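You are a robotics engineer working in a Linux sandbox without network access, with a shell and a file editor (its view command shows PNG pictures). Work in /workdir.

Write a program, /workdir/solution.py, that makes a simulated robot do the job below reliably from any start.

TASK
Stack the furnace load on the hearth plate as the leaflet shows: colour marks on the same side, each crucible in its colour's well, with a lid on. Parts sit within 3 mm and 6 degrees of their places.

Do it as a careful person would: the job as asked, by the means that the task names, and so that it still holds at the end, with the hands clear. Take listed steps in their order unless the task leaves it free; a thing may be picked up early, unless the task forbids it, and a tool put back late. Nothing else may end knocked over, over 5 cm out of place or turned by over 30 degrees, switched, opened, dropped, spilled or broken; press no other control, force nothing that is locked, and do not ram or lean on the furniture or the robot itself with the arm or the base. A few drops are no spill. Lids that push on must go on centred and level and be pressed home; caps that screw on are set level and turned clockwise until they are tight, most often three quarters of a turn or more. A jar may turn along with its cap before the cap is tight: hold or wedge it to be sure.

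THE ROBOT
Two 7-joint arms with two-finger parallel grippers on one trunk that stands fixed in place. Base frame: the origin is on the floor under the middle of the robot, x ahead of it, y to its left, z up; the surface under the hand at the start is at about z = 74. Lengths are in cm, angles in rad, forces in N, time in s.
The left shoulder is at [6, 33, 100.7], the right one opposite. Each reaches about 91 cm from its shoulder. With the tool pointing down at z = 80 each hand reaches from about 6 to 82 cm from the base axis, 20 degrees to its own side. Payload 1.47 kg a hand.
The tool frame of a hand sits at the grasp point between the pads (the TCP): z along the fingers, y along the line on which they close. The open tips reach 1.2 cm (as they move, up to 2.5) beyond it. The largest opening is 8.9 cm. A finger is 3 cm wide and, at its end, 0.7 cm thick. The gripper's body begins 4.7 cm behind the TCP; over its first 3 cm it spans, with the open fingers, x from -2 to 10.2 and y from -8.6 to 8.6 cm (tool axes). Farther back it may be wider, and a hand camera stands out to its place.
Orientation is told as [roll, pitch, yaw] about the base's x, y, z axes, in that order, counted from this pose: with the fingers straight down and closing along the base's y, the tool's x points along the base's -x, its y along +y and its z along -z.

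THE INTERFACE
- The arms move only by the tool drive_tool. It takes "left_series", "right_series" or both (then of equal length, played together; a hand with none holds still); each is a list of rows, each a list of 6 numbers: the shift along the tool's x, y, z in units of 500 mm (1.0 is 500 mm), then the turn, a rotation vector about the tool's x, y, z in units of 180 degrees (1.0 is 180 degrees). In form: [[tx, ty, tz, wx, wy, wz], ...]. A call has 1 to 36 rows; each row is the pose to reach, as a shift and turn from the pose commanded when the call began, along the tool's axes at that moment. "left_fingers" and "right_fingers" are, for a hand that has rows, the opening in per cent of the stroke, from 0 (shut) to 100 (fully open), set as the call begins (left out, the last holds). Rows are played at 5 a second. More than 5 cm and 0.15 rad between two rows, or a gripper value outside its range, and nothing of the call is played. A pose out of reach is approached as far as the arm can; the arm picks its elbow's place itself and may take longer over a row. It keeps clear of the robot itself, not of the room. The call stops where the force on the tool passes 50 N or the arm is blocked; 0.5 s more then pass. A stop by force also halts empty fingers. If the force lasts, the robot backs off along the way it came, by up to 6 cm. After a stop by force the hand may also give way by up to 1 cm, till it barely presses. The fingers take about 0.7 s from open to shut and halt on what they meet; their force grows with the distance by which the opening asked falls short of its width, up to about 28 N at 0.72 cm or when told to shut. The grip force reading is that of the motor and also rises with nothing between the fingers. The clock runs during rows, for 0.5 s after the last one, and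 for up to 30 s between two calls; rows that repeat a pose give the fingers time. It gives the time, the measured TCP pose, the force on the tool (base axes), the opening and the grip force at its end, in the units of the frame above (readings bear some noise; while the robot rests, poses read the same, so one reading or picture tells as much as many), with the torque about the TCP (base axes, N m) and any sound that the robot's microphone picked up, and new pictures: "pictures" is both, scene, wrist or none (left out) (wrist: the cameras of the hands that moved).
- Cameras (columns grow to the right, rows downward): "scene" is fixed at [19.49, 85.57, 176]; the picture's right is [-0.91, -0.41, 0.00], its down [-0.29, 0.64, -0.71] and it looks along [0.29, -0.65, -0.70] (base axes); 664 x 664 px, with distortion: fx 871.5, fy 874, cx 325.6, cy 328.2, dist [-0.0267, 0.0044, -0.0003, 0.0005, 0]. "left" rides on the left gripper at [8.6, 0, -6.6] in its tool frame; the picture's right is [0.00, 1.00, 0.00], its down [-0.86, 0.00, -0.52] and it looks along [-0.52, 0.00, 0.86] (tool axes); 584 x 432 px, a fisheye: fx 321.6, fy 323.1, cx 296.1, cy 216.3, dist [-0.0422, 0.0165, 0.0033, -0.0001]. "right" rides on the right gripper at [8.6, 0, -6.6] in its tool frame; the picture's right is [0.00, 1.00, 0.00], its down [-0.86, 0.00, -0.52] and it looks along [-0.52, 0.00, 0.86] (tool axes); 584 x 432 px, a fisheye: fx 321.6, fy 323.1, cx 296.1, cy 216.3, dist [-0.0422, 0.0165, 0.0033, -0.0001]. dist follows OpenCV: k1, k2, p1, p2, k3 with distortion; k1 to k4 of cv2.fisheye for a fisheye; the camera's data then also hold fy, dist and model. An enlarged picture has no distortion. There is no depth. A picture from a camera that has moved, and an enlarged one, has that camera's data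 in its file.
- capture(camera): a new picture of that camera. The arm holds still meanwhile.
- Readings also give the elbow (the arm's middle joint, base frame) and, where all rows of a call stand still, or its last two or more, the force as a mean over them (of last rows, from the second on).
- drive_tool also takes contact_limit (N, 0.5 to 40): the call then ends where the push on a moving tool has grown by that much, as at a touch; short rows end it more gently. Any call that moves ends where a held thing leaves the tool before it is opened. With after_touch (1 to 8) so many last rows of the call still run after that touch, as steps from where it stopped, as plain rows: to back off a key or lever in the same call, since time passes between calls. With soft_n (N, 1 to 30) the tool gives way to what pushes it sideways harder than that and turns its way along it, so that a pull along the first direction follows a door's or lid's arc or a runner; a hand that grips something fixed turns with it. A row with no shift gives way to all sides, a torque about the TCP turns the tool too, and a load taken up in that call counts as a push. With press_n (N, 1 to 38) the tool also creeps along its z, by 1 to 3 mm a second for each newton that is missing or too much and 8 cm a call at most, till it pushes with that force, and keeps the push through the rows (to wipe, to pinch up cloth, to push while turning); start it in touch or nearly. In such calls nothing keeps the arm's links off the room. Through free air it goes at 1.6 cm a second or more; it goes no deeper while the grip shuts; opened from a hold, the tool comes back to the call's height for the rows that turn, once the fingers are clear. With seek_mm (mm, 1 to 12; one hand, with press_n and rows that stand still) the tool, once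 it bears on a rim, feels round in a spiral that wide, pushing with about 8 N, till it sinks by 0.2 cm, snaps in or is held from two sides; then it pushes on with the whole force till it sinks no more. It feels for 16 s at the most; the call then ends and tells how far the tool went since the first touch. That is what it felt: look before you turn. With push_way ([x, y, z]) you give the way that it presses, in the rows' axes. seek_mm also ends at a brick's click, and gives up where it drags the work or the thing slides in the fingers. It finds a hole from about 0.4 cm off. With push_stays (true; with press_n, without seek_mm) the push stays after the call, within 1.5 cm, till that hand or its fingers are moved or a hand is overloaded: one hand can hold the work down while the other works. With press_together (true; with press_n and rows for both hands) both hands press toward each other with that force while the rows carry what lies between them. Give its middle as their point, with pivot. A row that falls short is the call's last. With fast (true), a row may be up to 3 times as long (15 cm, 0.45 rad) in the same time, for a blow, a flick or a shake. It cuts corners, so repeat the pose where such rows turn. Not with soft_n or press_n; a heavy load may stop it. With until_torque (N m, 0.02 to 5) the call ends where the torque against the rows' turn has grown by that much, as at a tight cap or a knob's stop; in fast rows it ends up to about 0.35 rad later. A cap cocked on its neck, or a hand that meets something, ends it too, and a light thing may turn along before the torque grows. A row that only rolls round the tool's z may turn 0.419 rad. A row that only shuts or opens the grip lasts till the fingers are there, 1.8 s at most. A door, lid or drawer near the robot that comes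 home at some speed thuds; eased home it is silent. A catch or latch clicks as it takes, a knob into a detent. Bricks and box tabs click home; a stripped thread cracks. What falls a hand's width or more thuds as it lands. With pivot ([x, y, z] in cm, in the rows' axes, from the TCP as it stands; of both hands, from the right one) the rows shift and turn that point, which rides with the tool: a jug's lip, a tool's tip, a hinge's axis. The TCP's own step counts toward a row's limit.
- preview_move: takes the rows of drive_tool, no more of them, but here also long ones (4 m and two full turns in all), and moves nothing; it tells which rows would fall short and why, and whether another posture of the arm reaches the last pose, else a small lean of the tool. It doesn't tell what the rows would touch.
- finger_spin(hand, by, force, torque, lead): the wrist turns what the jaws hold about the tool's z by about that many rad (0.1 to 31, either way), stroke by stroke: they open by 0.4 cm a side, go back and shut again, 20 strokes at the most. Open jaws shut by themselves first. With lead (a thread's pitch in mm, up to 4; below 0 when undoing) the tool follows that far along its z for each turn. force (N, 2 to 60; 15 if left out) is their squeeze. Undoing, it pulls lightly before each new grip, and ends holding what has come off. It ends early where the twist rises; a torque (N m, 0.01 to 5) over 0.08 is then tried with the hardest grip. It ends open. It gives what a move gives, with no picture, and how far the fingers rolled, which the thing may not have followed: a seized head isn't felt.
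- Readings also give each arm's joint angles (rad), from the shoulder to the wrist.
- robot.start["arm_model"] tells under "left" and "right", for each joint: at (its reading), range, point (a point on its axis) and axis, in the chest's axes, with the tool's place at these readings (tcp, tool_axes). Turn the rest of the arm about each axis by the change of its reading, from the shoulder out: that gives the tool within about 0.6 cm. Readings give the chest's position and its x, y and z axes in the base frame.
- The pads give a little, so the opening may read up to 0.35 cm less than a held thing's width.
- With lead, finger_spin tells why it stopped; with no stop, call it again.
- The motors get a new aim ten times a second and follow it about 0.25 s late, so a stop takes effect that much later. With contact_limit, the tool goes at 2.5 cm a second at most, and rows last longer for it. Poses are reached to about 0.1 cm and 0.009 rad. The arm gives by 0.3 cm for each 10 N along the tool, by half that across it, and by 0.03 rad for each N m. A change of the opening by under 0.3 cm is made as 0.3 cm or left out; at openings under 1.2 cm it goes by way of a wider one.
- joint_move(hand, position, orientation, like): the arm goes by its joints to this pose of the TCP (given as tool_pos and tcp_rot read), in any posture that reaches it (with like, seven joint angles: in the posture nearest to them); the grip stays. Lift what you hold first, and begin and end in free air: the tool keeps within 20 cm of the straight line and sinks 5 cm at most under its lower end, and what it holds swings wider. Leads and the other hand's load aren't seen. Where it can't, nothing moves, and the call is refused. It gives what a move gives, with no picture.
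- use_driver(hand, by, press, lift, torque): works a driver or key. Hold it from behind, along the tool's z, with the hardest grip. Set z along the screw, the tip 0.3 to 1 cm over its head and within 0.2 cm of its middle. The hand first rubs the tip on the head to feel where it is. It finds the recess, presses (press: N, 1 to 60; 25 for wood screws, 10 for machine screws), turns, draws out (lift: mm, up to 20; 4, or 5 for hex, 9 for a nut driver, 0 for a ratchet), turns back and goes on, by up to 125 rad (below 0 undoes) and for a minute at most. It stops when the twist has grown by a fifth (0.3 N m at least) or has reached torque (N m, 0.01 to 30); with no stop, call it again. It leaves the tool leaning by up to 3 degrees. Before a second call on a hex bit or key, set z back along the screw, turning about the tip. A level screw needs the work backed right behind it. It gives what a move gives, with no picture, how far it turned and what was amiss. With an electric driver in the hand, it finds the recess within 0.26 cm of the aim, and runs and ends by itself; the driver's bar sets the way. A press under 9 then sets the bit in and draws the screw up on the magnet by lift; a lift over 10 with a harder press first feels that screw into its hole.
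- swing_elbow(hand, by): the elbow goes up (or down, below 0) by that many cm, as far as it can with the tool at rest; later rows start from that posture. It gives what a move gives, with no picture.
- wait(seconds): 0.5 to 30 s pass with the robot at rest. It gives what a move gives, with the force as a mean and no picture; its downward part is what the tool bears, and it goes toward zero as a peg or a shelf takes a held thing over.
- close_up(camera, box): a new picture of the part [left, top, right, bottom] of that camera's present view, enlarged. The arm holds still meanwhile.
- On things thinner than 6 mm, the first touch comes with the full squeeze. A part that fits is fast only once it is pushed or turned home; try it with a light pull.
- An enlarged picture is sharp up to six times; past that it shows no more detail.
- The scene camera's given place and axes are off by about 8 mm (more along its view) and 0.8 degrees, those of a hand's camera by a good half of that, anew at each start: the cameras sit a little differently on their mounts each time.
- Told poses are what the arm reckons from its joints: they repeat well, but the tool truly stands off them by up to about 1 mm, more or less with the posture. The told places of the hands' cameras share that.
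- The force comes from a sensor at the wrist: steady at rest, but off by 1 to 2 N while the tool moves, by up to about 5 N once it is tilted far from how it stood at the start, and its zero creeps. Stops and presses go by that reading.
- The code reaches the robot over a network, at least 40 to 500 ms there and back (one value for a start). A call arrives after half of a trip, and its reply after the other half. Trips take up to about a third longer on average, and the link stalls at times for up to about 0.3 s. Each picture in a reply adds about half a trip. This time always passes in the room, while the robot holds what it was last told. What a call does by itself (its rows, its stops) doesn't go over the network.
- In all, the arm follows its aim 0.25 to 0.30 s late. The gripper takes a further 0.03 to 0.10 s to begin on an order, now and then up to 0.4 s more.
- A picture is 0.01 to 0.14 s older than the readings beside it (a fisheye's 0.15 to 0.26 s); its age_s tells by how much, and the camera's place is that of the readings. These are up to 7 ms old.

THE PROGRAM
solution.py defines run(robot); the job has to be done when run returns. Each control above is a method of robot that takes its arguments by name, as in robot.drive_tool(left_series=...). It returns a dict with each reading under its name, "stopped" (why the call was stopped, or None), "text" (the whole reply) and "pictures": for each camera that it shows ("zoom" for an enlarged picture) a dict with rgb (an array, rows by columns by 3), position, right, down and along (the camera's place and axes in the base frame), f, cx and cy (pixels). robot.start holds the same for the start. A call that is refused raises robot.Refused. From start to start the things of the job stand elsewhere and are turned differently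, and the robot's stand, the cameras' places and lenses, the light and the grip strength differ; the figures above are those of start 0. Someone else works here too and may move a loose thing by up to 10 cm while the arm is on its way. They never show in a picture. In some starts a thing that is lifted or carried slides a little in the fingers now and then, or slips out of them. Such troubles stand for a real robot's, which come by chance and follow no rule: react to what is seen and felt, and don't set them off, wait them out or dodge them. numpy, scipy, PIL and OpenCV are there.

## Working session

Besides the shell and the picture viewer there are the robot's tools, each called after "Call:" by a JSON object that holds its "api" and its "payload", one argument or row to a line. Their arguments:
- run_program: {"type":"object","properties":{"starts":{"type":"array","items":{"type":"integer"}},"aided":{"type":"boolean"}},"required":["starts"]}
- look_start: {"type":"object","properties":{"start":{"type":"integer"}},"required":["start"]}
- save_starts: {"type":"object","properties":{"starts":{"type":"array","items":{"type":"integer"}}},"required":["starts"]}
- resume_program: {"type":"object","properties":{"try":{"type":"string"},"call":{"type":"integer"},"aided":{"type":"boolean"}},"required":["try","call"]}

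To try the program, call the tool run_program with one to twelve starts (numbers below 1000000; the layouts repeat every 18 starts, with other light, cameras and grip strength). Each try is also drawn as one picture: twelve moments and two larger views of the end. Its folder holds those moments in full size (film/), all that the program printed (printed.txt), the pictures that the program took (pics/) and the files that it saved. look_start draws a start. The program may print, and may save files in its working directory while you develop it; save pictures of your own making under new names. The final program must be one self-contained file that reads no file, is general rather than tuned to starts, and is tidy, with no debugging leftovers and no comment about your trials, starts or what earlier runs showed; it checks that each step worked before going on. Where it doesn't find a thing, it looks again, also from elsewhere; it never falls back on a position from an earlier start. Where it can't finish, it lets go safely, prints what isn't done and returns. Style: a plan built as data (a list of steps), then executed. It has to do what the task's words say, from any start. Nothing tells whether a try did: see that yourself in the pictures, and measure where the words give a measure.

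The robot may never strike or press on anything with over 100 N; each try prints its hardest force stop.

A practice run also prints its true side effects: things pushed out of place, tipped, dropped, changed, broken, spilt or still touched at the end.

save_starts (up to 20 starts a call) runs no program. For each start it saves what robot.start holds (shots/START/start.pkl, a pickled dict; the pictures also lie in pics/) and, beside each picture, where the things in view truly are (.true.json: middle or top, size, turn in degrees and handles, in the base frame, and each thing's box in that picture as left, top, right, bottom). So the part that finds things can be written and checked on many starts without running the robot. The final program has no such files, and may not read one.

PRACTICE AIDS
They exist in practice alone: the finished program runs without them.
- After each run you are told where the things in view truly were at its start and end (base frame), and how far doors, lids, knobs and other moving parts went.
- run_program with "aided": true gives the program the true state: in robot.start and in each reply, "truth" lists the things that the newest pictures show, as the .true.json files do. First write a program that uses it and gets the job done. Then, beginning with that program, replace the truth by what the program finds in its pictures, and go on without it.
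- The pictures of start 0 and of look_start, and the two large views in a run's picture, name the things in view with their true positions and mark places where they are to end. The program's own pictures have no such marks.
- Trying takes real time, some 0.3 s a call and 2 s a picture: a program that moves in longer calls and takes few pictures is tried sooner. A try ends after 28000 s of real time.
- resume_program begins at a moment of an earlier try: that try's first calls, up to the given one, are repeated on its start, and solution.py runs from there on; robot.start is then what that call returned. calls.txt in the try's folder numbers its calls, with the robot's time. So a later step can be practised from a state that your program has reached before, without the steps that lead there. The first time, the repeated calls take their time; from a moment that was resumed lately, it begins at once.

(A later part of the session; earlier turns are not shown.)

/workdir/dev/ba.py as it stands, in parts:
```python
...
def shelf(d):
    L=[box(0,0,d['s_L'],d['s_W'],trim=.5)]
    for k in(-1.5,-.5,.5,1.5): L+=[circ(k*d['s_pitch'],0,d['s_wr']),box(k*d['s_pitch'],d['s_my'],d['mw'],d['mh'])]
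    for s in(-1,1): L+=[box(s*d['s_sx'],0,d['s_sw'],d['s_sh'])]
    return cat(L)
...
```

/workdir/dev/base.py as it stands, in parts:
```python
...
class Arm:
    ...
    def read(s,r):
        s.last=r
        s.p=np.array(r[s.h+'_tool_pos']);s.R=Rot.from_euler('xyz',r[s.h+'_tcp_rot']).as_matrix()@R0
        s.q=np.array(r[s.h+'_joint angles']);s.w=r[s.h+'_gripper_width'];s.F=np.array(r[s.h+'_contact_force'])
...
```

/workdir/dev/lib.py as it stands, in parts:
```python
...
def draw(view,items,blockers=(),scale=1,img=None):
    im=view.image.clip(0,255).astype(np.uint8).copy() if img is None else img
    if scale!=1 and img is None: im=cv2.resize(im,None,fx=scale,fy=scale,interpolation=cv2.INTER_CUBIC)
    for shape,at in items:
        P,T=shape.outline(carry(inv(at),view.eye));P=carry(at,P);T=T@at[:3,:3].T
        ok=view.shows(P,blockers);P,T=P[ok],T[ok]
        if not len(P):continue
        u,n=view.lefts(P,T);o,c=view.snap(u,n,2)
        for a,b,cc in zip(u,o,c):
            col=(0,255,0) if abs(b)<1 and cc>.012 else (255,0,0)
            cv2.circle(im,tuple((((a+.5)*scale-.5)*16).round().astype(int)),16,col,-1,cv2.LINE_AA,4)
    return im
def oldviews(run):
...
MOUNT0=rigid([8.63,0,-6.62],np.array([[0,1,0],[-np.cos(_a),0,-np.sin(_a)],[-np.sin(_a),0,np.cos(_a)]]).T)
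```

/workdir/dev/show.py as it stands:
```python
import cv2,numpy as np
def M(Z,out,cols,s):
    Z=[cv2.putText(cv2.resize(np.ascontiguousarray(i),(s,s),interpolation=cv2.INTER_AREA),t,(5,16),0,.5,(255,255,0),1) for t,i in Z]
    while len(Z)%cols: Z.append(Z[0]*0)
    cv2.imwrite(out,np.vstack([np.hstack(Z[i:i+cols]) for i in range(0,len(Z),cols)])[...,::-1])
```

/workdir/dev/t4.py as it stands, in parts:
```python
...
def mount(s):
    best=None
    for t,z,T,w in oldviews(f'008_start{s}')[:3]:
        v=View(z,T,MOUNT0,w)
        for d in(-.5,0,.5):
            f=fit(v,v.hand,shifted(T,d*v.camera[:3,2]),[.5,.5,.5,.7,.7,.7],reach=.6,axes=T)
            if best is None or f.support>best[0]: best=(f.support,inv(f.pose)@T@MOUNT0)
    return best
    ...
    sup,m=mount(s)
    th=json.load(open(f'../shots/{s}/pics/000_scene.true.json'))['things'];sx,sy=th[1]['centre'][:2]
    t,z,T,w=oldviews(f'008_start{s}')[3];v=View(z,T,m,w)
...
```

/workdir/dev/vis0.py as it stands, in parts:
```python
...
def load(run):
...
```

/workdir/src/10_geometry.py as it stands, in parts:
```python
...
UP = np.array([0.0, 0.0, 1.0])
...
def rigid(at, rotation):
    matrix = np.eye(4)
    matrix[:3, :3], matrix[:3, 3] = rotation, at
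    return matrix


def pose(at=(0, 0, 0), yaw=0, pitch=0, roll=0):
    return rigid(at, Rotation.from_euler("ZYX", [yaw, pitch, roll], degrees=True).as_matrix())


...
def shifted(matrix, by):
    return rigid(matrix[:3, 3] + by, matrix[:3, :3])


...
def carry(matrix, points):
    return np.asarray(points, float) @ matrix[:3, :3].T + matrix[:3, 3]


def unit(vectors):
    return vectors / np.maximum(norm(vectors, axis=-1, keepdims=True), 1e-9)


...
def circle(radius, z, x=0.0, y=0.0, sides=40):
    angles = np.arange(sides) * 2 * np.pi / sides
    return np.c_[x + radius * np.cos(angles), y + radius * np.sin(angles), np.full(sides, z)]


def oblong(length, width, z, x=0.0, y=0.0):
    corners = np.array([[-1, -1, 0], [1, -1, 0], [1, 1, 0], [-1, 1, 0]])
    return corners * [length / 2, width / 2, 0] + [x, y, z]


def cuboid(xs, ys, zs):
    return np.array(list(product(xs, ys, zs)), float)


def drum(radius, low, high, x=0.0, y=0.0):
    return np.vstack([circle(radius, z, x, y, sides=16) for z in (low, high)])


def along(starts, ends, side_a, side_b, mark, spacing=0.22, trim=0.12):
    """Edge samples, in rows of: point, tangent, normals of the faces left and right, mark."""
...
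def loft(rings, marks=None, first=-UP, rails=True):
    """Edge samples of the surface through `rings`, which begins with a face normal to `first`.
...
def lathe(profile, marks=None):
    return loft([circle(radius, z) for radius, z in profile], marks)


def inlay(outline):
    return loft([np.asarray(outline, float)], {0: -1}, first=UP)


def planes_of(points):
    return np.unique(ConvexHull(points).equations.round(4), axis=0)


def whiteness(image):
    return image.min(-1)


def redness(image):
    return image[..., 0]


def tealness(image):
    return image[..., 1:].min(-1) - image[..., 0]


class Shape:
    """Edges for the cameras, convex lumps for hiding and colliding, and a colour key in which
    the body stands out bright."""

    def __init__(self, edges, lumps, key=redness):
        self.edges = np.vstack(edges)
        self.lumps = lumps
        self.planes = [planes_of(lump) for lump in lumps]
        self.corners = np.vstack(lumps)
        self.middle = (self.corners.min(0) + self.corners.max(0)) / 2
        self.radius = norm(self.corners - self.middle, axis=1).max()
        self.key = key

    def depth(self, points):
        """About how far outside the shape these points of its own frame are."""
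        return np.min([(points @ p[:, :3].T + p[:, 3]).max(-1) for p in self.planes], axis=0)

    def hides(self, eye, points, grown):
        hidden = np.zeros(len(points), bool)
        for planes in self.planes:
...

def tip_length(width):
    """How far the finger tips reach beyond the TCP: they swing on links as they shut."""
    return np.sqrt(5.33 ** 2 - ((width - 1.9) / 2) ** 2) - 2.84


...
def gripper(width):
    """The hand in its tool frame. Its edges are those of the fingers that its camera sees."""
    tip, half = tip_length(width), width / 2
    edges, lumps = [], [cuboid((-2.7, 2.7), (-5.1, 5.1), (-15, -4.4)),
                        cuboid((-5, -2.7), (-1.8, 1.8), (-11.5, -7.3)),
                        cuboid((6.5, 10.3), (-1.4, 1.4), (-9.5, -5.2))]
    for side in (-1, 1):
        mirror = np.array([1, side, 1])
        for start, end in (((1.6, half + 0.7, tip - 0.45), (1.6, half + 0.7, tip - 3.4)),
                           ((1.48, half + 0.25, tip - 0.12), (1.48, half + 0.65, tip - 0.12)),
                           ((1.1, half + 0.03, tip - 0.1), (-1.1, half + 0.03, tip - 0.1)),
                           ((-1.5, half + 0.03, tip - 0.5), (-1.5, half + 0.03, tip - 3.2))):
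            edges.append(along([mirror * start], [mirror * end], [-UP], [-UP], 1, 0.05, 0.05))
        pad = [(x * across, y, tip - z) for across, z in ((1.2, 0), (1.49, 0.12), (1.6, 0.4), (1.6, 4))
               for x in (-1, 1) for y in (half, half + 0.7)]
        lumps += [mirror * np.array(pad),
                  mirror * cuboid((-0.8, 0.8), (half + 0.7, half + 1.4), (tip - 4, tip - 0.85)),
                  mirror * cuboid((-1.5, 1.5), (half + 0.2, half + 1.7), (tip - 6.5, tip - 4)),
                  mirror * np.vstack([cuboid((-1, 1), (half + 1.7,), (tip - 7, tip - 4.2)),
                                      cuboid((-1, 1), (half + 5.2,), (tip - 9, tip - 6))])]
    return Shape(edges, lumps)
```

```bash
cd /workdir; python - <<'E'
p='src/10_geometry.py';s=open(p).read()
i=s.index('class Shape:');j=s.index('    def depth(self')
s=s[:i]+'''class Shape:
    """Edges for the cameras, and convex lumps for hiding and colliding."""

    def __init__(self, edges, lumps):
        self.edges = np.vstack(edges)
        self.planes = [planes_of(lump) for lump in lumps]
        self.corners = np.vstack(lumps)
        self.skin = np.vstack([skin_of(lump) for lump in lumps])
        self.middle = (self.corners.min(0) + self.corners.max(0)) / 2
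        self.radius = norm(self.corners - self.middle, axis=1).max()

'''+s[j:]
s=s.replace('''def whiteness(image):
    return image.min(-1)


def redness(image):
    return image[..., 0]


def tealness(image):
    return image[..., 1:].min(-1) - image[..., 0]


''','''def thinned(points, spacing):
    """The indices of one point for each cell of that size."""
    return np.unique((points / spacing).round(), axis=0, return_index=True)[1]


def skin_of(corners):
    """Points spread over a convex lump, its corners among them."""
    weights = np.array([(a, b, 8 - a - b) for a in range(9) for b in range(9 - a)]) / 8
    points = (weights @ corners[ConvexHull(corners).simplices]).reshape(-1, 3)
    return np.vstack([corners, points[thinned(points, max(0.6, np.ptp(corners, axis=0).max() / 8))]])


''')
i=s.index('WELLS = ');j=s.index('def tip_length')
s=s[:i]+s[j:]
s+='''

# ---------------------------------------------------------------- the parts

def whiteness(image):
    return image.min(-1)


def redness(image):
    return image[..., 0]


def tealness(image):
    return image[..., 1:].min(-1) - image[..., 0]


@dataclass(eq=False)
class Kind:
    """A sort of thing, and how it is handled."""
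    name: str
    shape: Shape
    key: callable           # the mix of colours in which it stands out bright
    count: int = 1          # how many there are
    turn: int = 15          # it is the same when turned by this angle
    grips: tuple = ()       # ways to hold it: yaw of the tool, width between the pads
    grip_height: float = 0  # where on it the pads end
    leeway: float = 1.1     # how much wider the fingers open to go round it
    sink: float = 0         # how deep it goes into its place

    @property
    def round(self):
        return self.turn < 180


WELLS = (-7.2, -2.4, 2.4, 7.2)
SLOTS = (-11.6, 11.6)
PEG = (0.0, -3.5, 0.0)
MARK_Y = -2.1
PLATE_THICK, SHELF_THICK = 1.9, 1.1
CRUCIBLE_HIGH, SHOULDER_HIGH = 3.6, 6.8


def board(length, width, thick, details):
    """A flat thing. Its origin is the middle of its top."""
    rim = oblong(length, width, 0)
    outline = along(rim, np.roll(rim, -1, 0), [UP] * 4,
                    [(0, -1, 0), (1, 0, 0), (0, 1, 0), (-1, 0, 0)], 1, trim=0.5)
    return Shape([outline, *details],
                 [cuboid((-length / 2, length / 2), (-width / 2, width / 2), (-thick, 0))])


def wells_and_slots(slot):
    """The details of the plate and of the shelf. Their colour marks lie towards -y."""
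    return ([inlay(circle(1.35, -0.06, x)) for x in WELLS]
            + [inlay(oblong(1.8, 0.9, 0.01, x, MARK_Y)) for x in WELLS]
            + [inlay(oblong(*slot, 0, x)) for x in SLOTS])


ARROWS = [inlay([(x - 1.26, -2.82, 0), (x, -4.47, 0), (x + 1.26, -2.82, 0)]) for x in (-8.5, 8.5)]
LEAFLET = Kind("leaflet", board(42, 29.7, 0.3, []), whiteness, turn=360)
PLATE = Kind("plate", board(28, 10, PLATE_THICK, wells_and_slots((1.69, 3.89)) + ARROWS),
             redness, turn=360)
SHELF = Kind("shelf", board(27, 5.4, SHELF_THICK, wells_and_slots((1.09, 2.48))), redness,
             turn=360, grips=((0, 5.4), (180, 5.4)), grip_height=-0.92, leeway=0.9, sink=0.9)
PROP = Kind("prop", Shape(
    [loft([oblong(1.6, 3.8, 0), oblong(1.6, 3.8, SHOULDER_HIGH)], {1: 1}),
     loft([oblong(1.0, 2.4, SHOULDER_HIGH), oblong(1.0, 2.4, 7.55), oblong(0.7, 2.1, 7.7)],
          first=UP)],
    [cuboid((-0.8, 0.8), (-1.9, 1.9), (0, SHOULDER_HIGH)),
     cuboid((-0.5, 0.5), (-1.2, 1.2), (SHOULDER_HIGH, 7.7))]),
    redness, count=2, turn=180, grips=((90, 1.6), (0, 3.8)), grip_height=4.4, sink=1.0)
CRUCIBLE = Kind("crucible", Shape(
    [lathe([(1.19, 0), (1.27, 0.08), (1.31, 1.3), (1.335, 2.2), (1.35, 3.55), (1.3, 3.6),
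            (1.17, 3.6), (1.12, 3.55), (1.12, 3.3)], {2: -1, 3: 1})],
    [np.vstack([circle(1.27, 0, sides=16), circle(1.36, CRUCIBLE_HIGH, sides=16)])]),
    whiteness, count=8, grips=((0, 2.7),), grip_height=1.7, sink=0.4)
LID = Kind("lid", Shape(
    [lathe([(0.98, 0), (1.09, 0.12), (1.09, 0.5), (1.5, 0.5), (1.5, 0.72), (0.6, 0.85),
            (0.6, 1.82), (0.52, 1.9)])],
    [drum(1.09, 0, 0.5), drum(1.5, 0.5, 0.76), drum(0.6, 0.76, 1.9)]),
    whiteness, count=8, grips=((0, 1.2),), grip_height=1.02, leeway=1.6, sink=0.5)
RING = Kind("ring", Shape(
    [lathe([(0.95, 0), (1.0, 0.05), (1.0, 0.85), (0.95, 0.9), (0.55, 0.9), (0.47, 0.82),
            (0.47, 0.6)], {2: 1})],
    [drum(1.0, 0, 0.9)]),
    tealness, grips=((0, 2.0),), grip_height=0.2, sink=0.7)


@dataclass(eq=False)
class Thing:
    kind: Kind
    pose: np.ndarray
    colour: str = None

    @property
    def middle(self):
        return carry(self.pose, self.kind.shape.middle)

    @property
    def heights(self):
        return carry(self.pose, self.kind.shape.corners)[:, 2]

    def gap(self, points):
        """About how far the nearest of these points is from the thing, up to 3 cm."""
        near = points[norm(points - self.middle, axis=1) < self.kind.shape.radius + 3]
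        return self.kind.shape.depth(carry(inv(self.pose), near)).min(initial=3)
'''
s=s.replace('''                        cuboid((6.5, 10.3), (-1.4, 1.4), (-9.5, -5.2))]''','''                        cuboid((6.5, 10.3), (-1.4, 1.4), (-9.5, -5.2)), drum(4.7, -28, -15)]''')
s=s.replace("(half + 5.2,)","(half + 4.5,)")
open(p,'w').write(s)
E
cat > src/20_vision.py <<'E'


# ---------------------------------------------------------------- vision

class View:
    """An enlarged picture of a hand's camera, with the pose of that hand."""

    def __init__(self, picture, tool, mount, width):
        self.image = cv2.GaussianBlur(picture["rgb"].astype(np.float32), (0, 0), 0.7)
        self.focal = picture["f"]
        self.centre = np.array([picture["cx"], picture["cy"]]) - 0.5
        self.tool, self.camera = tool, tool @ mount
        self.eye = self.camera[:3, 3]
        self.hand = gripper(round(width, 2))
        self.fields = {}

    def project(self, points):
        local = (points - self.eye) @ self.camera[:3, :3]
        return local[..., :2] / np.maximum(local[..., 2:], 0.1) * self.focal + self.centre

    def inside(self, pixels, border=4):
        return ((pixels > border) & (pixels < np.array(self.image.shape[1::-1]) - border)).all(-1)

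    def scale(self, point):
        """Pixels to a cm at that point."""
        return self.focal / max((point - self.eye) @ self.camera[:3, 2], 5)

    def sample(self, pixels):
        return cv2.remap(self.image, pixels.astype(np.float32), None, cv2.INTER_CUBIC,
                         borderMode=cv2.BORDER_REPLICATE)

    def colours(self, points):
        return self.sample(self.project(points)[None])[0].clip(1, 255)

    def shows(self, points, others=()):
        """Which points are in the picture, and neither behind the hand nor behind `others`."""
        shown = self.inside(self.project(points))
        shown[shown] = ~hidden(self.eye, points[shown], others)
        local = inv(self.tool)
        shown[shown] = ~self.hand.hides(carry(local, self.eye), carry(local, points[shown]), 0.06)
        return shown

    def field(self, key, blur):
        """The direction in which the key brightens, as unit vectors at clear edges."""
        if (key, blur) not in self.fields:
            smooth = cv2.GaussianBlur(key(np.log(self.image + 12)), (0, 0), blur)
            slope = np.dstack(np.gradient(smooth)[::-1]) * blur
            self.fields[key, blur] = slope / np.hypot(norm(slope, axis=2, keepdims=True), 0.05)
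        return self.fields[key, blur]

    def outline(self, shape, at):
        points, tangents = shape.outline(carry(inv(at), self.eye))
        return carry(at, points), tangents @ at[:3, :3].T

    def lefts(self, points, tangents):
        """Pixels of edge samples, and the picture's direction to the left of each edge."""
        pixels = self.project(points)
        ahead = unit(self.project(points + 0.01 * tangents) - pixels)
        return pixels, np.c_[ahead[:, 1], -ahead[:, 0]]

    def snap(self, pixels, normals, reach):
        """Offset along each normal of the best edge within `reach` pixels, and its contrast."""
        steps = np.arange(-reach - 1.5, reach + 1.6, 0.5)
        line = pixels[:, None] + steps[:, None] * normals[:, None]
        aside = (normals[:, ::-1] * [1, -1])[:, None]
        profile = sum(self.sample(line + k * aside) for k in (-1.2, 0, 1.2)) / 3
        slope = norm(profile[:, 2:] - profile[:, :-2], axis=2)
        peak = (slope[:, 1:-1] >= slope[:, :-2]) & (slope[:, 1:-1] > slope[:, 2:])
        liking = np.exp(-(steps[2:-2] / reach) ** 2)
        best = np.argmax(peak * np.sqrt(slope[:, 1:-1]) * liking, axis=1)
        rows = np.arange(len(pixels))
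        before, top, after = (slope[rows, best + k] for k in range(3))
        offset = 0.25 * (before - after) / np.minimum(before - 2 * top + after, -1e-6)
        level = norm(profile[rows, best + 2], axis=1) + 40
        return steps[best + 2] + offset.clip(-0.5, 0.5), peak[rows, best] * top / level


def hidden(eye, points, things):
    behind = np.zeros(len(points), bool)
    for thing in things:
        if len(points) and (norm(np.cross(unit(points - eye), thing.middle - eye), axis=1).min()
                            < thing.kind.shape.radius):
            local = inv(thing.pose)
            behind |= thing.kind.shape.hides(carry(local, eye), carry(local, points), 0.04)
    return behind


@dataclass
class Fit:
    pose: np.ndarray
    support: float = 0.0    # the share of the edges in sight that the picture bears out
    share: float = 0.0      # the share of the edges that are in sight


def fit(view, shape, start, slack, others=(), reach=0.3, axes=np.eye(4)):
    """Move a shape from `start` till its edges lie on those of the picture.

    `slack` says how readily it shifts along and turns about the `axes`; `reach` is how far off
    the start may be.
    """
    at, axes = start.copy(), axes[:3, :3]
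    stiffness = 1 / (np.r_[slack[:3], np.radians(slack[3:])] + 1e-6) ** 2
    moved = np.zeros(6)
    scale = view.scale(carry(at, shape.middle))
    blur = max(0.35, 0.01 * scale)
    for search in np.geomspace(max(reach * scale, 2.5), 2, 5):
        points, tangents = view.outline(shape, at)
        shown = view.shows(points, others)
        if shown.sum() < 12:
            return Fit(start)
        points = points[shown]
        pixels, normals = view.lefts(points, tangents[shown])
        offsets, contrast = view.snap(pixels, normals, search)
        pivot = carry(at, shape.middle)
        motions = [np.broadcast_to(axis, points.shape) for axis in axes.T]
        motions += [np.cross(axis, points - pivot) for axis in axes.T]
        rates = np.stack([((view.project(points + 1e-3 * motion) - pixels) * normals).sum(1) / 1e-3
                          for motion in motions], axis=1)
        trust = np.clip(contrast / 0.03, 0, 1) ** 2 * 0.1 / blur ** 2
        step = np.zeros(6)
        for spread in np.geomspace(search, max(0.2 * search, 1.5 * blur), 5):
            misfit = offsets - rates @ step
            weighted = rates.T * trust / (1 + (misfit / spread) ** 2) ** 2
            step = np.linalg.solve(weighted @ rates + np.diag(stiffness),
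                                   weighted @ offsets - stiffness * moved)
        moved += step
        turn = Rotation.from_rotvec(axes @ step[3:]).as_matrix()
        at = rigid(pivot + axes @ step[:3] - turn @ pivot, turn) @ at
    found = (abs(offsets - rates @ step) < 2.5 * blur) & (contrast > 0.012)
    return Fit(at, found.mean(), shown.mean())


def best_of(fits):
    return max(fits, key=lambda found: found.support * min(found.share, 0.3), default=Fit(None))


def scan(view, kind, rests, middle, span, step):
    """Try the poses `rests` all over a square round `middle`; give the best matches with scores."""
    field = view.field(kind.key, round(max(0.6 * step * view.scale(middle), 1), 1))
    tiles = int(np.ceil(span / (10 * step)))
    ticks = (np.arange(20 * tiles) - 10 * tiles) * step
    grid = middle + np.stack(np.meshgrid(ticks, ticks, 0), -1)[:, :, 0]
    scores = np.zeros((len(rests), *grid.shape[:2]), np.float32)
    for row, column in product(range(0, len(ticks), 20), repeat=2):
        tile = np.s_[row:row + 20, column:column + 20]
        spots = grid[tile].reshape(-1, 3)
        if not view.inside(view.project(spots)).any():
            continue
        for rest, score in zip(rests, scores):
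            points, tangents = view.outline(kind.shape, shifted(rest, spots.mean(0)))
            kept = thinned(points, max(1.2 * step, kind.shape.radius / 8))
            normals = view.lefts(points[kept], tangents[kept])[1]
            pixels = view.project(points[kept] - spots.mean(0) + spots[:, None])
            slopes = cv2.remap(field, pixels.astype(np.float32), None, cv2.INTER_LINEAR)
            score[tile] = np.einsum("spk,pk->s", slopes, normals).reshape(20, 20) / len(kept)
    best = scores.max(0)
    peaks = np.argwhere((best == cv2.dilate(best, np.ones((7, 7)))) & (best > 0.2))
    return sorted(((best[r, c], shifted(rests[scores[:, r, c].argmax()], grid[r, c]))
                   for r, c in peaks), key=lambda match: -match[0])
E
cd dev; python - <<'E'
s=open('lib.py').read()
s=s.replace("P,T=shape.outline(carry(inv(at),view.eye));P=carry(at,P);T=T@at[:3,:3].T","P,T=view.outline(shape,at)")
open('lib.py','w').write(s)
E
cat > t5.py <<'E'
from lib import *
from t4 import mount
import time
Z=[]
for s in(0,7,13):
    sup,m=mount(s)
    for k in(3,4):
        t,z,T,w=oldviews(f'008_start{s}')[k];v=View(z,T,m,w)
        mid=np.r_[v.eye[:2],74.4]
        for kind,rests,step in((PLATE,[pose([0,0,1.7],y) for y in range(0,360,4)],.6),(SHELF,[pose([0,0,1.3],y) for y in range(0,360,4)],.6),(PROP,[pose(yaw=y) for y in range(0,180,15)],.3),(CRUCIBLE,[pose()],.25),(LID,[pose()],.25),(RING,[pose()],.25)):
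            if k==4 and kind in(PLATE,SHELF):continue
            t0=time.time();c=scan(v,kind,rests,mid,24,step);t1=time.time()-t0
            o=[]
            for sc,p in c[:3 if kind.count<8 else 9]:
                f=fit(v,kind.shape,p,[1,1,.3,.1,.1,10],reach=step*1.3)
                o.append(f'({f.pose[0,3]:.0f},{f.pose[1,3]:.0f}) {sc:.2f}/{f.support:.2f}')
            print(s,k,kind.name,f'{t1:.1f}s',' '.join(o))
E
python t5.py
```

```text
0 3 plate 7.6s (56,-3) 0.65/0.68 (56,1) 0.54/0.47 (56,-8) 0.44/0.50
0 3 shelf 6.2s (71,-2) 0.83/0.79 (71,-7) 0.63/0.64 (71,3) 0.60/0.63
0 3 prop 2.8s (60,-13) 0.48/0.26 (60,5) 0.47/0.22 (70,19) 0.46/0.45
0 3 crucible 0.4s (58,-25) 0.85/0.94 (70,18) 0.80/0.94 (59,18) 0.71/0.98 (65,17) 0.47/0.46 (65,-24) 0.44/0.40 (65,-25) 0.43/0.20 (71,-24) 0.40/0.45 (65,19) 0.38/0.24 (71,-26) 0.35/0.28
0 3 lid 0.3s (65,18) 0.84/0.60 (65,-25) 0.83/0.72 (71,-25) 0.82/0.67 (58,-27) 0.71/0.68 (59,21) 0.62/0.60 (59,-25) 0.60/0.60 (59,19) 0.50/0.47 (86,-13) 0.47/0.38 (59,20) 0.46/0.44
0 3 ring 0.3s (58,-27) 0.59/0.36 (53,-11) 0.57/0.39 (53,-1) 0.54/0.39
0 4 prop 2.3s (71,31) 0.75/0.91 (53,25) 0.62/0.29 (46,25) 0.62/0.26
0 4 crucible 0.4s (59,18) 0.62/0.83 (70,18) 0.62/0.83 (59,31) 0.56/0.87 (72,25) 0.52/0.55 (54,28) 0.49/0.67 (66,25) 0.49/1.00 (65,18) 0.45/0.52 (62,51) 0.39/0.51 (56,50) 0.38/0.46
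0 4 lid 0.3s (72,24) 0.74/0.66 (53,28) 0.71/0.57 (65,18) 0.67/0.60 (62,50) 0.53/0.49 (70,51) 0.52/0.38 (56,9) 0.51/0.40 (56,50) 0.51/0.51 (72,31) 0.47/0.37 (73,31) 0.46/0.48
0 4 ring 0.4s (65,37) 0.92/0.82 (83,7) 0.41/0.60 (50,6) 0.40/0.21
7 3 plate 7.4s (62,-5) 0.79/0.99 (62,-10) 0.47/0.60 (73,-2) 0.40/0.44
7 3 shelf 5.9s (75,-3) 0.83/0.95 (75,2) 0.54/0.53 (75,-6) 0.52/0.28
7 3 prop 2.8s (59,18) 0.46/0.39 (64,-1) 0.46/0.19 (64,-4) 0.45/0.26
7 3 crucible 0.4s (64,-24) 0.85/0.97 (59,16) 0.64/0.90 (77,17) 0.43/0.33 (76,-24) 0.42/0.30 (69,18) 0.41/0.29 (76,-23) 0.40/0.51 (70,-24) 0.39/0.38 (70,-23) 0.39/0.52 (76,16) 0.36/0.47
7 3 lid 0.3s (76,17) 0.85/0.72 (70,-24) 0.85/0.78 (76,-24) 0.83/0.70 (69,18) 0.83/0.62 (64,-26) 0.72/0.66 (59,18) 0.56/0.75 (64,-24) 0.54/0.42 (45,20) 0.51/0.43 (59,20) 0.46/0.48
7 3 ring 0.5s (59,-3) 0.56/0.40 (59,-13) 0.53/0.35 (64,-26) 0.49/0.45
7 4 prop 2.9s (74,29) 0.82/0.96 (56,25) 0.54/0.32 (64,26) 0.52/0.46
7 4 crucible 0.6s (59,16) 0.56/0.81 (70,24) 0.56/0.81 (64,26) 0.54/0.84 (59,24) 0.53/0.71 (70,29) 0.51/0.64 (65,31) 0.46/1.00 (77,17) 0.42/0.38 (69,18) 0.41/0.56 (76,18) 0.40/0.55
7 4 lid 0.4s (77,17) 0.74/0.64 (69,18) 0.72/0.64 (70,30) 0.70/0.70 (64,26) 0.66/0.89 (59,24) 0.54/0.77 (74,50) 0.52/0.39 (68,49) 0.52/0.50 (65,31) 0.52/0.66 (60,7) 0.50/0.40
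7 4 ring 0.5s (70,36) 0.94/0.90 (55,6) 0.41/0.26 (59,24) 0.41/0.46
13 3 plate 8.0s (62,-12) 0.73/1.00 (62,-8) 0.45/0.47 (62,-17) 0.44/0.44
13 3 shelf 6.3s (76,-13) 0.88/0.95 (76,-18) 0.69/0.68 (76,-9) 0.57/0.39
13 3 prop 3.0s (76,21) 0.78/0.94 (76,-4) 0.49/0.34 (63,8) 0.47/0.36
13 3 crucible 0.5s (76,16) 0.78/0.94 (70,21) 0.74/0.96 (61,19) 0.73/0.96 (64,8) 0.69/0.90 (71,6) 0.41/0.56 (64,13) 0.40/0.60 (77,7) 0.36/0.56 (83,-20) 0.32/0.44 (64,15) 0.32/0.35
13 3 lid 0.4s (64,14) 0.80/0.70 (78,7) 0.78/0.70 (72,6) 0.74/0.71 (77,18) 0.63/0.67 (58,12) 0.58/0.72 (61,22) 0.53/0.69 (70,20) 0.48/0.49 (76,16) 0.46/0.38 (43,16) 0.42/0.00
13 3 ring 0.4s (86,-13) 0.43/0.72 (88,-15) 0.42/0.69 (60,-10) 0.41/0.30
13 4 prop 2.8s (76,21) 0.80/0.96 (56,37) 0.57/0.40 (70,32) 0.48/0.41
13 4 crucible 0.5s (70,21) 0.67/0.89 (64,8) 0.64/0.94 (76,16) 0.58/0.91 (64,15) 0.44/0.54 (72,6) 0.40/0.37 (78,7) 0.39/0.41 (61,19) 0.39/0.90 (59,12) 0.35/0.52 (71,7) 0.34/0.46
13 4 lid 0.3s (78,7) 0.82/0.80 (72,6) 0.80/0.67 (58,11) 0.72/0.61 (64,14) 0.64/0.63 (74,41) 0.49/0.28 (76,20) 0.46/0.33 (54,38) 0.43/0.32 (44,47) 0.43/0.00 (63,4) 0.42/0.55
13 4 ring 0.4s (70,27) 0.94/0.87 (40,12) 0.45/0.00 (71,39) 0.43/0.25
```

```bash
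cd /workdir/dev; cat > t6.py <<'E'
from lib import *
from t4 import mount
import json,collections
R=collections.defaultdict(list)
for s in(0,3,7,13,16):
    sup,m=mount(s)
    th=json.load(open(f'../shots/{s}/pics/000_scene.true.json'))['things']
    for k in(3,4,5,9):
        t,z,T,w=oldviews(f'008_start{s}')[k];v=View(z,T,m,w)
        for q in th:
            if 'powder' in q['name']:
                f=fit(v,CRUCIBLE.shape,pose([*q['centre'][:2],q['foot_top_z'][0]]),[1,1,.3,.1,.1,.1],reach=.7)
                if f.support<.75 or f.share<.8:continue
                p=f.pose[:3,3];d=v.eye-p;a=np.arctan2(d[1],d[0])+np.linspace(-.6,.6,7);ob=np.hypot(*d[:2])/norm(d)
                ring=lambda r,h:np.median(v.colours(p+np.c_[r*np.cos(a),r*np.sin(a),a*0+h]),0)
                band,body=ring(1.32,1.75),(ring(1.3,.7)+ring(1.34,2.8))/2
                pw=np.median(v.colours(p+circle(.25,2.6,sides=8)),0)
                R[q['name'].split()[0]].append(f'{s}/{k} ob{ob:.2f} body{body.round()} band{(band/body).round(2)} pow{pw.round()}')
        if k==3:
          for q,kind,zz in((th[0],PLATE,76.1),(th[1],SHELF,75.7)):
            f=fit(v,kind.shape,pose([*q['centre'][:2],zz],q['yaw']),[1,1,1,1,1,5],reach=.9)
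            c=v.colours(carry(f.pose,[(x,MARK_Y,0) for x in WELLS]))/v.colours(carry(f.pose,[(x,-MARK_Y,0) for x in WELLS]))
            R[kind.name].append(f'{s} {f.pose[:3,3]} {f.support:.2f} tan{v.colours(carry(f.pose,[(0,0,0)]))[0].round()} '+str(c.round(2).tolist()).replace('0000','')[:0]+' '.join(str(x) for x in c.round(2)))
for k,l in R.items():
    print(k);[print('  ',x) for x in l[::2 if len(l)>7 else 1]]
E
python t6.py
```

```text
red
   0/3 ob0.56 body[174. 153. 122.] band[0.69 0.21 0.13] pow[182.  43.  25.]
   0/5 ob0.83 body[187. 167. 134.] band[0.72 0.16 0.08] pow[229. 212. 179.]
   3/5 ob0.82 body[138. 130. 112.] band[0.75 0.15 0.08] pow[179. 171. 149.]
   13/3 ob0.57 body[141. 134. 114.] band[0.69 0.15 0.08] pow[150.  37.  22.]
   16/3 ob0.66 body[127. 116. 100.] band[0.68 0.12 0.06] pow[139.  35.  23.]
blue
   0/3 ob0.56 body[143. 125.  98.] band[0.17 0.27 0.76] pow[ 45.  71. 153.]
   0/9 ob0.82 body[135. 119.  92.] band[0.11 0.29 0.9 ] pow[193. 176. 140.]
   3/3 ob0.55 body[109. 102.  86.] band[0.13 0.26 0.76] pow[ 32.  57. 138.]
   3/9 ob0.81 body[103.  97.  82.] band[0.08 0.27 0.86] pow[148. 142. 123.]
   7/3 ob0.57 body[141. 115.  94.] band[0.15 0.27 0.75] pow[ 47.  67. 148.]
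   16/3 ob0.59 body[116. 103.  87.] band[0.11 0.27 0.85] pow[ 31.  52. 126.]
   16/9 ob0.83 body[130. 117.  98.] band[0.1 0.3 0.9] pow[164. 150. 126.]
black
   0/3 ob0.67 body[186. 164. 132.] band[0.09 0.07 0.07] pow[43. 36. 29.]
   0/5 ob0.87 body[195. 174. 142.] band[0.09 0.08 0.1 ] pow[220. 198. 162.]
   3/5 ob0.81 body[138. 131. 114.] band[0.09 0.09 0.1 ] pow[192. 187. 167.]
   13/4 ob0.53 body[115. 110.  90.] band[0.1  0.08 0.05] pow[42. 38. 34.]
   13/9 ob0.22 body[193. 189. 168.] band[0.26 0.24 0.22] pow[44. 41. 37.]
pink
   0/3 ob0.57 body[166. 146. 116.] band[0.98 0.61 0.8 ] pow[251. 143. 155.]
   0/5 ob0.82 body[167. 148. 118.] band[1.02 0.61 0.84] pow[216. 198. 164.]
   3/5 ob0.90 body[162. 154. 136.] band[0.98 0.59 0.81] pow[179. 170. 149.]
   13/3 ob0.60 body[145. 138. 117.] band[1.01 0.61 0.83] pow[205. 125. 139.]
   13/5 ob0.85 body[196. 188. 163.] band[1.   0.62 0.84] pow[223. 215. 188.]
   16/5 ob0.90 body[130. 119. 103.] band[0.97 0.57 0.81] pow[148. 136. 116.]
plate
   0 [55.885 -3.365 76.26 ] 1.00 tan[199. 151.  91.] [0.96 0.42 0.52] [0.37 0.89 0.71] [1.3  1.41 0.42] [0.35 0.59 1.85]
   3 [56.522 -2.004 75.922] 1.00 tan[195. 159. 106.] [0.89 0.4  0.5 ] [0.31 0.78 0.58] [1.18 1.26 0.55] [0.48 0.71 1.77]
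   7 [61.592 -5.04  75.605] 0.99 tan[242. 176. 112.] [0.88 0.45 0.56] [0.42 0.79 0.7 ] [1.03 1.22 0.79] [0.47 0.66 1.61]
   13 [ 62.415 -12.361  76.2  ] 1.00 tan[215. 178. 117.] [0.98 0.61 0.77] [0.57 0.95 0.95] [1.1  1.28 1.01] [0.49 0.7  1.75]
   16 [56.903 -4.549 76.456] 1.00 tan[175. 138.  91.] [0.97 0.42 0.51] [0.32 0.8  0.61] [1.22 1.25 0.4 ] [0.35 0.59 1.79]
shelf
   0 [71.261 -2.161 75.776] 0.92 tan[255. 202. 124.] [0.34 0.37 0.51] [1.   0.96 1.62] [0.67 0.49 1.48] [1.05 0.86 0.58]
   3 [71.523 -2.925 75.537] 0.94 tan[212. 173. 117.] [0.31 0.35 0.5 ] [1.13 0.96 1.59] [0.65 0.47 1.47] [1.25 0.86 0.56]
   7 [75.453 -2.596 75.052] 0.95 tan[254. 191. 125.] [0.33 0.34 0.45] [1.   0.94 1.51] [0.65 0.42 1.41] [1.01 0.8  0.54]
   13 [ 76.281 -13.117  75.619] 0.97 tan[210. 171. 110.] [0.28 0.33 0.46] [1.11 0.94 1.6 ] [0.63 0.4  1.44] [1.14 0.81 0.49]
   16 [69.478 -3.563 75.998] 0.97 tan[199. 157. 103.] [0.35 0.41 0.6 ] [1.18 0.95 1.64] [0.69 0.56 1.57] [1.27 0.89 0.72]
green
   0/4 ob0.18 body[161. 149. 124.] band[0.84 0.81 0.76] pow[ 46. 105.  43.]
   3/4 ob0.18 body[122. 120. 105.] band[0.76 0.76 0.72] pow[35. 90. 39.]
   3/5 ob0.90 body[152. 143. 125.] band[0.16 0.52 0.23] pow[170. 161. 141.]
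   13/3 ob0.57 body[143. 136. 115.] band[0.17 0.49 0.21] pow[ 47. 113.  48.]
   13/4 ob0.27 body[115. 114.  99.] band[0.56 0.63 0.49] pow[ 55. 132.  57.]
   13/5 ob0.83 body[174. 169. 142.] band[0.19 0.52 0.24] pow[206. 198. 170.]
   16/4 ob0.19 body[108.  99.  86.] band[0.74 0.73 0.69] pow[36. 87. 37.]
yellow
   3/9 ob0.89 body[118. 100.  85.] band[1.44 1.58 1.57] pow[134. 127. 110.]
```

```bash
cd /workdir/dev; cat > t7.py <<'E'
from lib import *
from t4 import mount
import json
from scipy.optimize import least_squares
def vec(m):
    D=m@inv(MOUNT0);return np.r_[m[:3,3],np.degrees(Rotation.from_matrix(D[:3,:3]).as_rotvec())]
for s in(0,3,7,13,16):
    th=json.load(open(f'../shots/{s}/pics/000_scene.true.json'))['things'];q=th[0]
    V=oldviews(f'008_start{s}')[:10]
    for t,z,T,w in V[:3]:
        v=View(z,T,MOUNT0,w)
        f=best_of([fit(v,v.hand,shifted(T,d*v.camera[:3,2]),[.5,.5,.5,.7,.7,.7],reach=.6,axes=T) for d in(-.5,0,.5)])
        print(s,'fing',w,vec(inv(f.pose)@T@MOUNT0),round(f.support,2))
    sup,m=mount(s);obs=[]
    for t,z,T,w in V[3:4]+V[5:]:
        v=View(z,T,m,w)
        f=fit(v,PLATE.shape,pose([*q['centre'][:2],76.1],q['yaw']),[1,1,1,2,2,5],reach=.9)
        f=fit(v,PLATE.shape,f.pose,[1,1,1,2,2,5])
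        P=v.outline(PLATE.shape,f.pose)[0];P=P[v.shows(P)][::5]
        if f.support>.8:obs.append((v,carry(inv(f.pose),P),v.project(P),f.pose[2,3]))
    for kf in(0,1):
      def res(x):
        mm=rigid(x[:3],Rotation.from_rotvec(np.radians(x[3:6])).as_matrix()@MOUNT0[:3,:3]);pl=pose(x[6:9],x[9]);r=[]
        for v,P,u,_ in obs:
            L=carry(inv(v.tool@mm)@pl,P);r.append((L[:,:2]/L[:,2:]*v.focal*(1+kf*x[10])+v.centre-u).ravel())
        return np.concatenate(r)
      o=least_squares(res,np.r_[vec(m),*q['centre'][:2],76.1,q['yaw'],0])
      print(s,'BA       ',o.x[:6],o.x[6:],q['centre'][:2],round(o.fun.std(),2))
    print('   z',np.array([o[3] for o in obs]))
E
python t7.py
```

```text
0 fing 8.9 [ 8.515  0.197 -6.918 -0.121  0.035 -0.188] 0.91
0 fing 6.4 [ 8.593  0.202 -6.962 -0.003 -0.107 -0.137] 0.95
0 fing 4.0 [ 8.161  0.397 -6.399  0.05  -0.082  0.356] 0.86
0 BA        [ 8.517  0.181 -6.931 -0.128 -0.01  -0.136] [ 55.913  -3.374  76.204 -93.419   0.   ] [55.9, -3.4] 0.16
0 BA        [ 8.523  0.181 -6.937 -0.128 -0.015 -0.137] [ 55.913  -3.374  76.203 -93.419   0.   ] [55.9, -3.4] 0.16
   z [76.26  76.247 76.232 76.268 76.275 76.271]
3 fing 8.89 [ 9.156 -0.232 -6.997  0.128  0.07   0.144] 1.0
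3 fing 6.4 [ 9.076 -0.237 -6.923  0.078  0.07   0.149] 1.0
3 fing 4.0 [ 8.746 -0.256 -6.56   0.258  0.11   0.082] 0.83
3 BA        [ 9.365 -0.06  -7.076  0.282 -0.292  0.479] [56.476 -1.977 76.173 71.451  0.   ] [56.5, -2.0] 0.13
3 BA        [ 9.351 -0.06  -7.063  0.281 -0.279  0.479] [56.476 -1.977 76.175 71.449 -0.001] [56.5, -2.0] 0.13
   z [75.924 76.028 75.98  76.044 75.988 76.032]
7 fing 8.87 [ 8.234 -0.112 -5.605 -0.016  0.02  -0.052] 0.81
7 fing 6.39 [ 9.071 -0.602 -6.603 -0.018  0.167  0.273] 0.87
7 fing 4.0 [ 8.614 -0.336 -5.339 -0.001  0.224  0.083] 0.87
7 BA        [ 8.408 -0.783 -6.157  0.048  0.629 -0.031] [ 61.229  -4.606  76.205 -85.627   0.   ] [61.2, -4.6] 0.23
7 BA        [ 8.448 -0.788 -6.201  0.038  0.6   -0.042] [ 61.228  -4.607  76.198 -85.621   0.003] [61.2, -4.6] 0.22
   z [75.604 75.424 75.66  75.453 75.537 75.443]
13 fing 8.88 [ 8.625  0.06  -7.095 -0.067  0.037  0.11 ] 1.0
13 fing 6.4 [ 8.67   0.067 -7.104 -0.078 -0.09   0.107] 1.0
13 fing 4.0 [ 7.841  0.054 -6.003 -0.068 -0.136  0.087] 0.6
13 BA        [ 8.56   0.057 -7.067 -0.158  0.479  0.49 ] [ 62.589 -12.252  76.13  -90.987   0.   ] [62.6, -12.2] 0.72
13 BA        [ 8.595  0.048 -7.105 -0.171  0.459  0.456] [ 62.594 -12.251  76.12  -90.96    0.003] [62.6, -12.2] 0.72
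   z [76.197 76.074 76.108 76.243 76.232 76.26 ]
16 fing 8.87 [ 9.172 -0.281 -6.851  0.053  0.126  0.109] 1.0
16 fing 6.39 [ 9.161 -0.314 -6.853  0.062  0.132  0.098] 1.0
16 fing 4.0 [ 8.572 -0.566 -6.177  0.033  0.102 -0.553] 0.86
16 BA        [ 9.005 -0.386 -6.653 -0.034  0.106  0.006] [ 56.822  -4.511  76.174 -89.02    0.   ] [56.7, -4.6] 0.37
16 BA        [ 8.887 -0.374 -6.541 -0.012  0.215  0.042] [ 56.822  -4.508  76.189 -89.043  -0.008] [56.7, -4.6] 0.35
   z [76.46  76.368 76.418 76.316 76.438 76.368]
```

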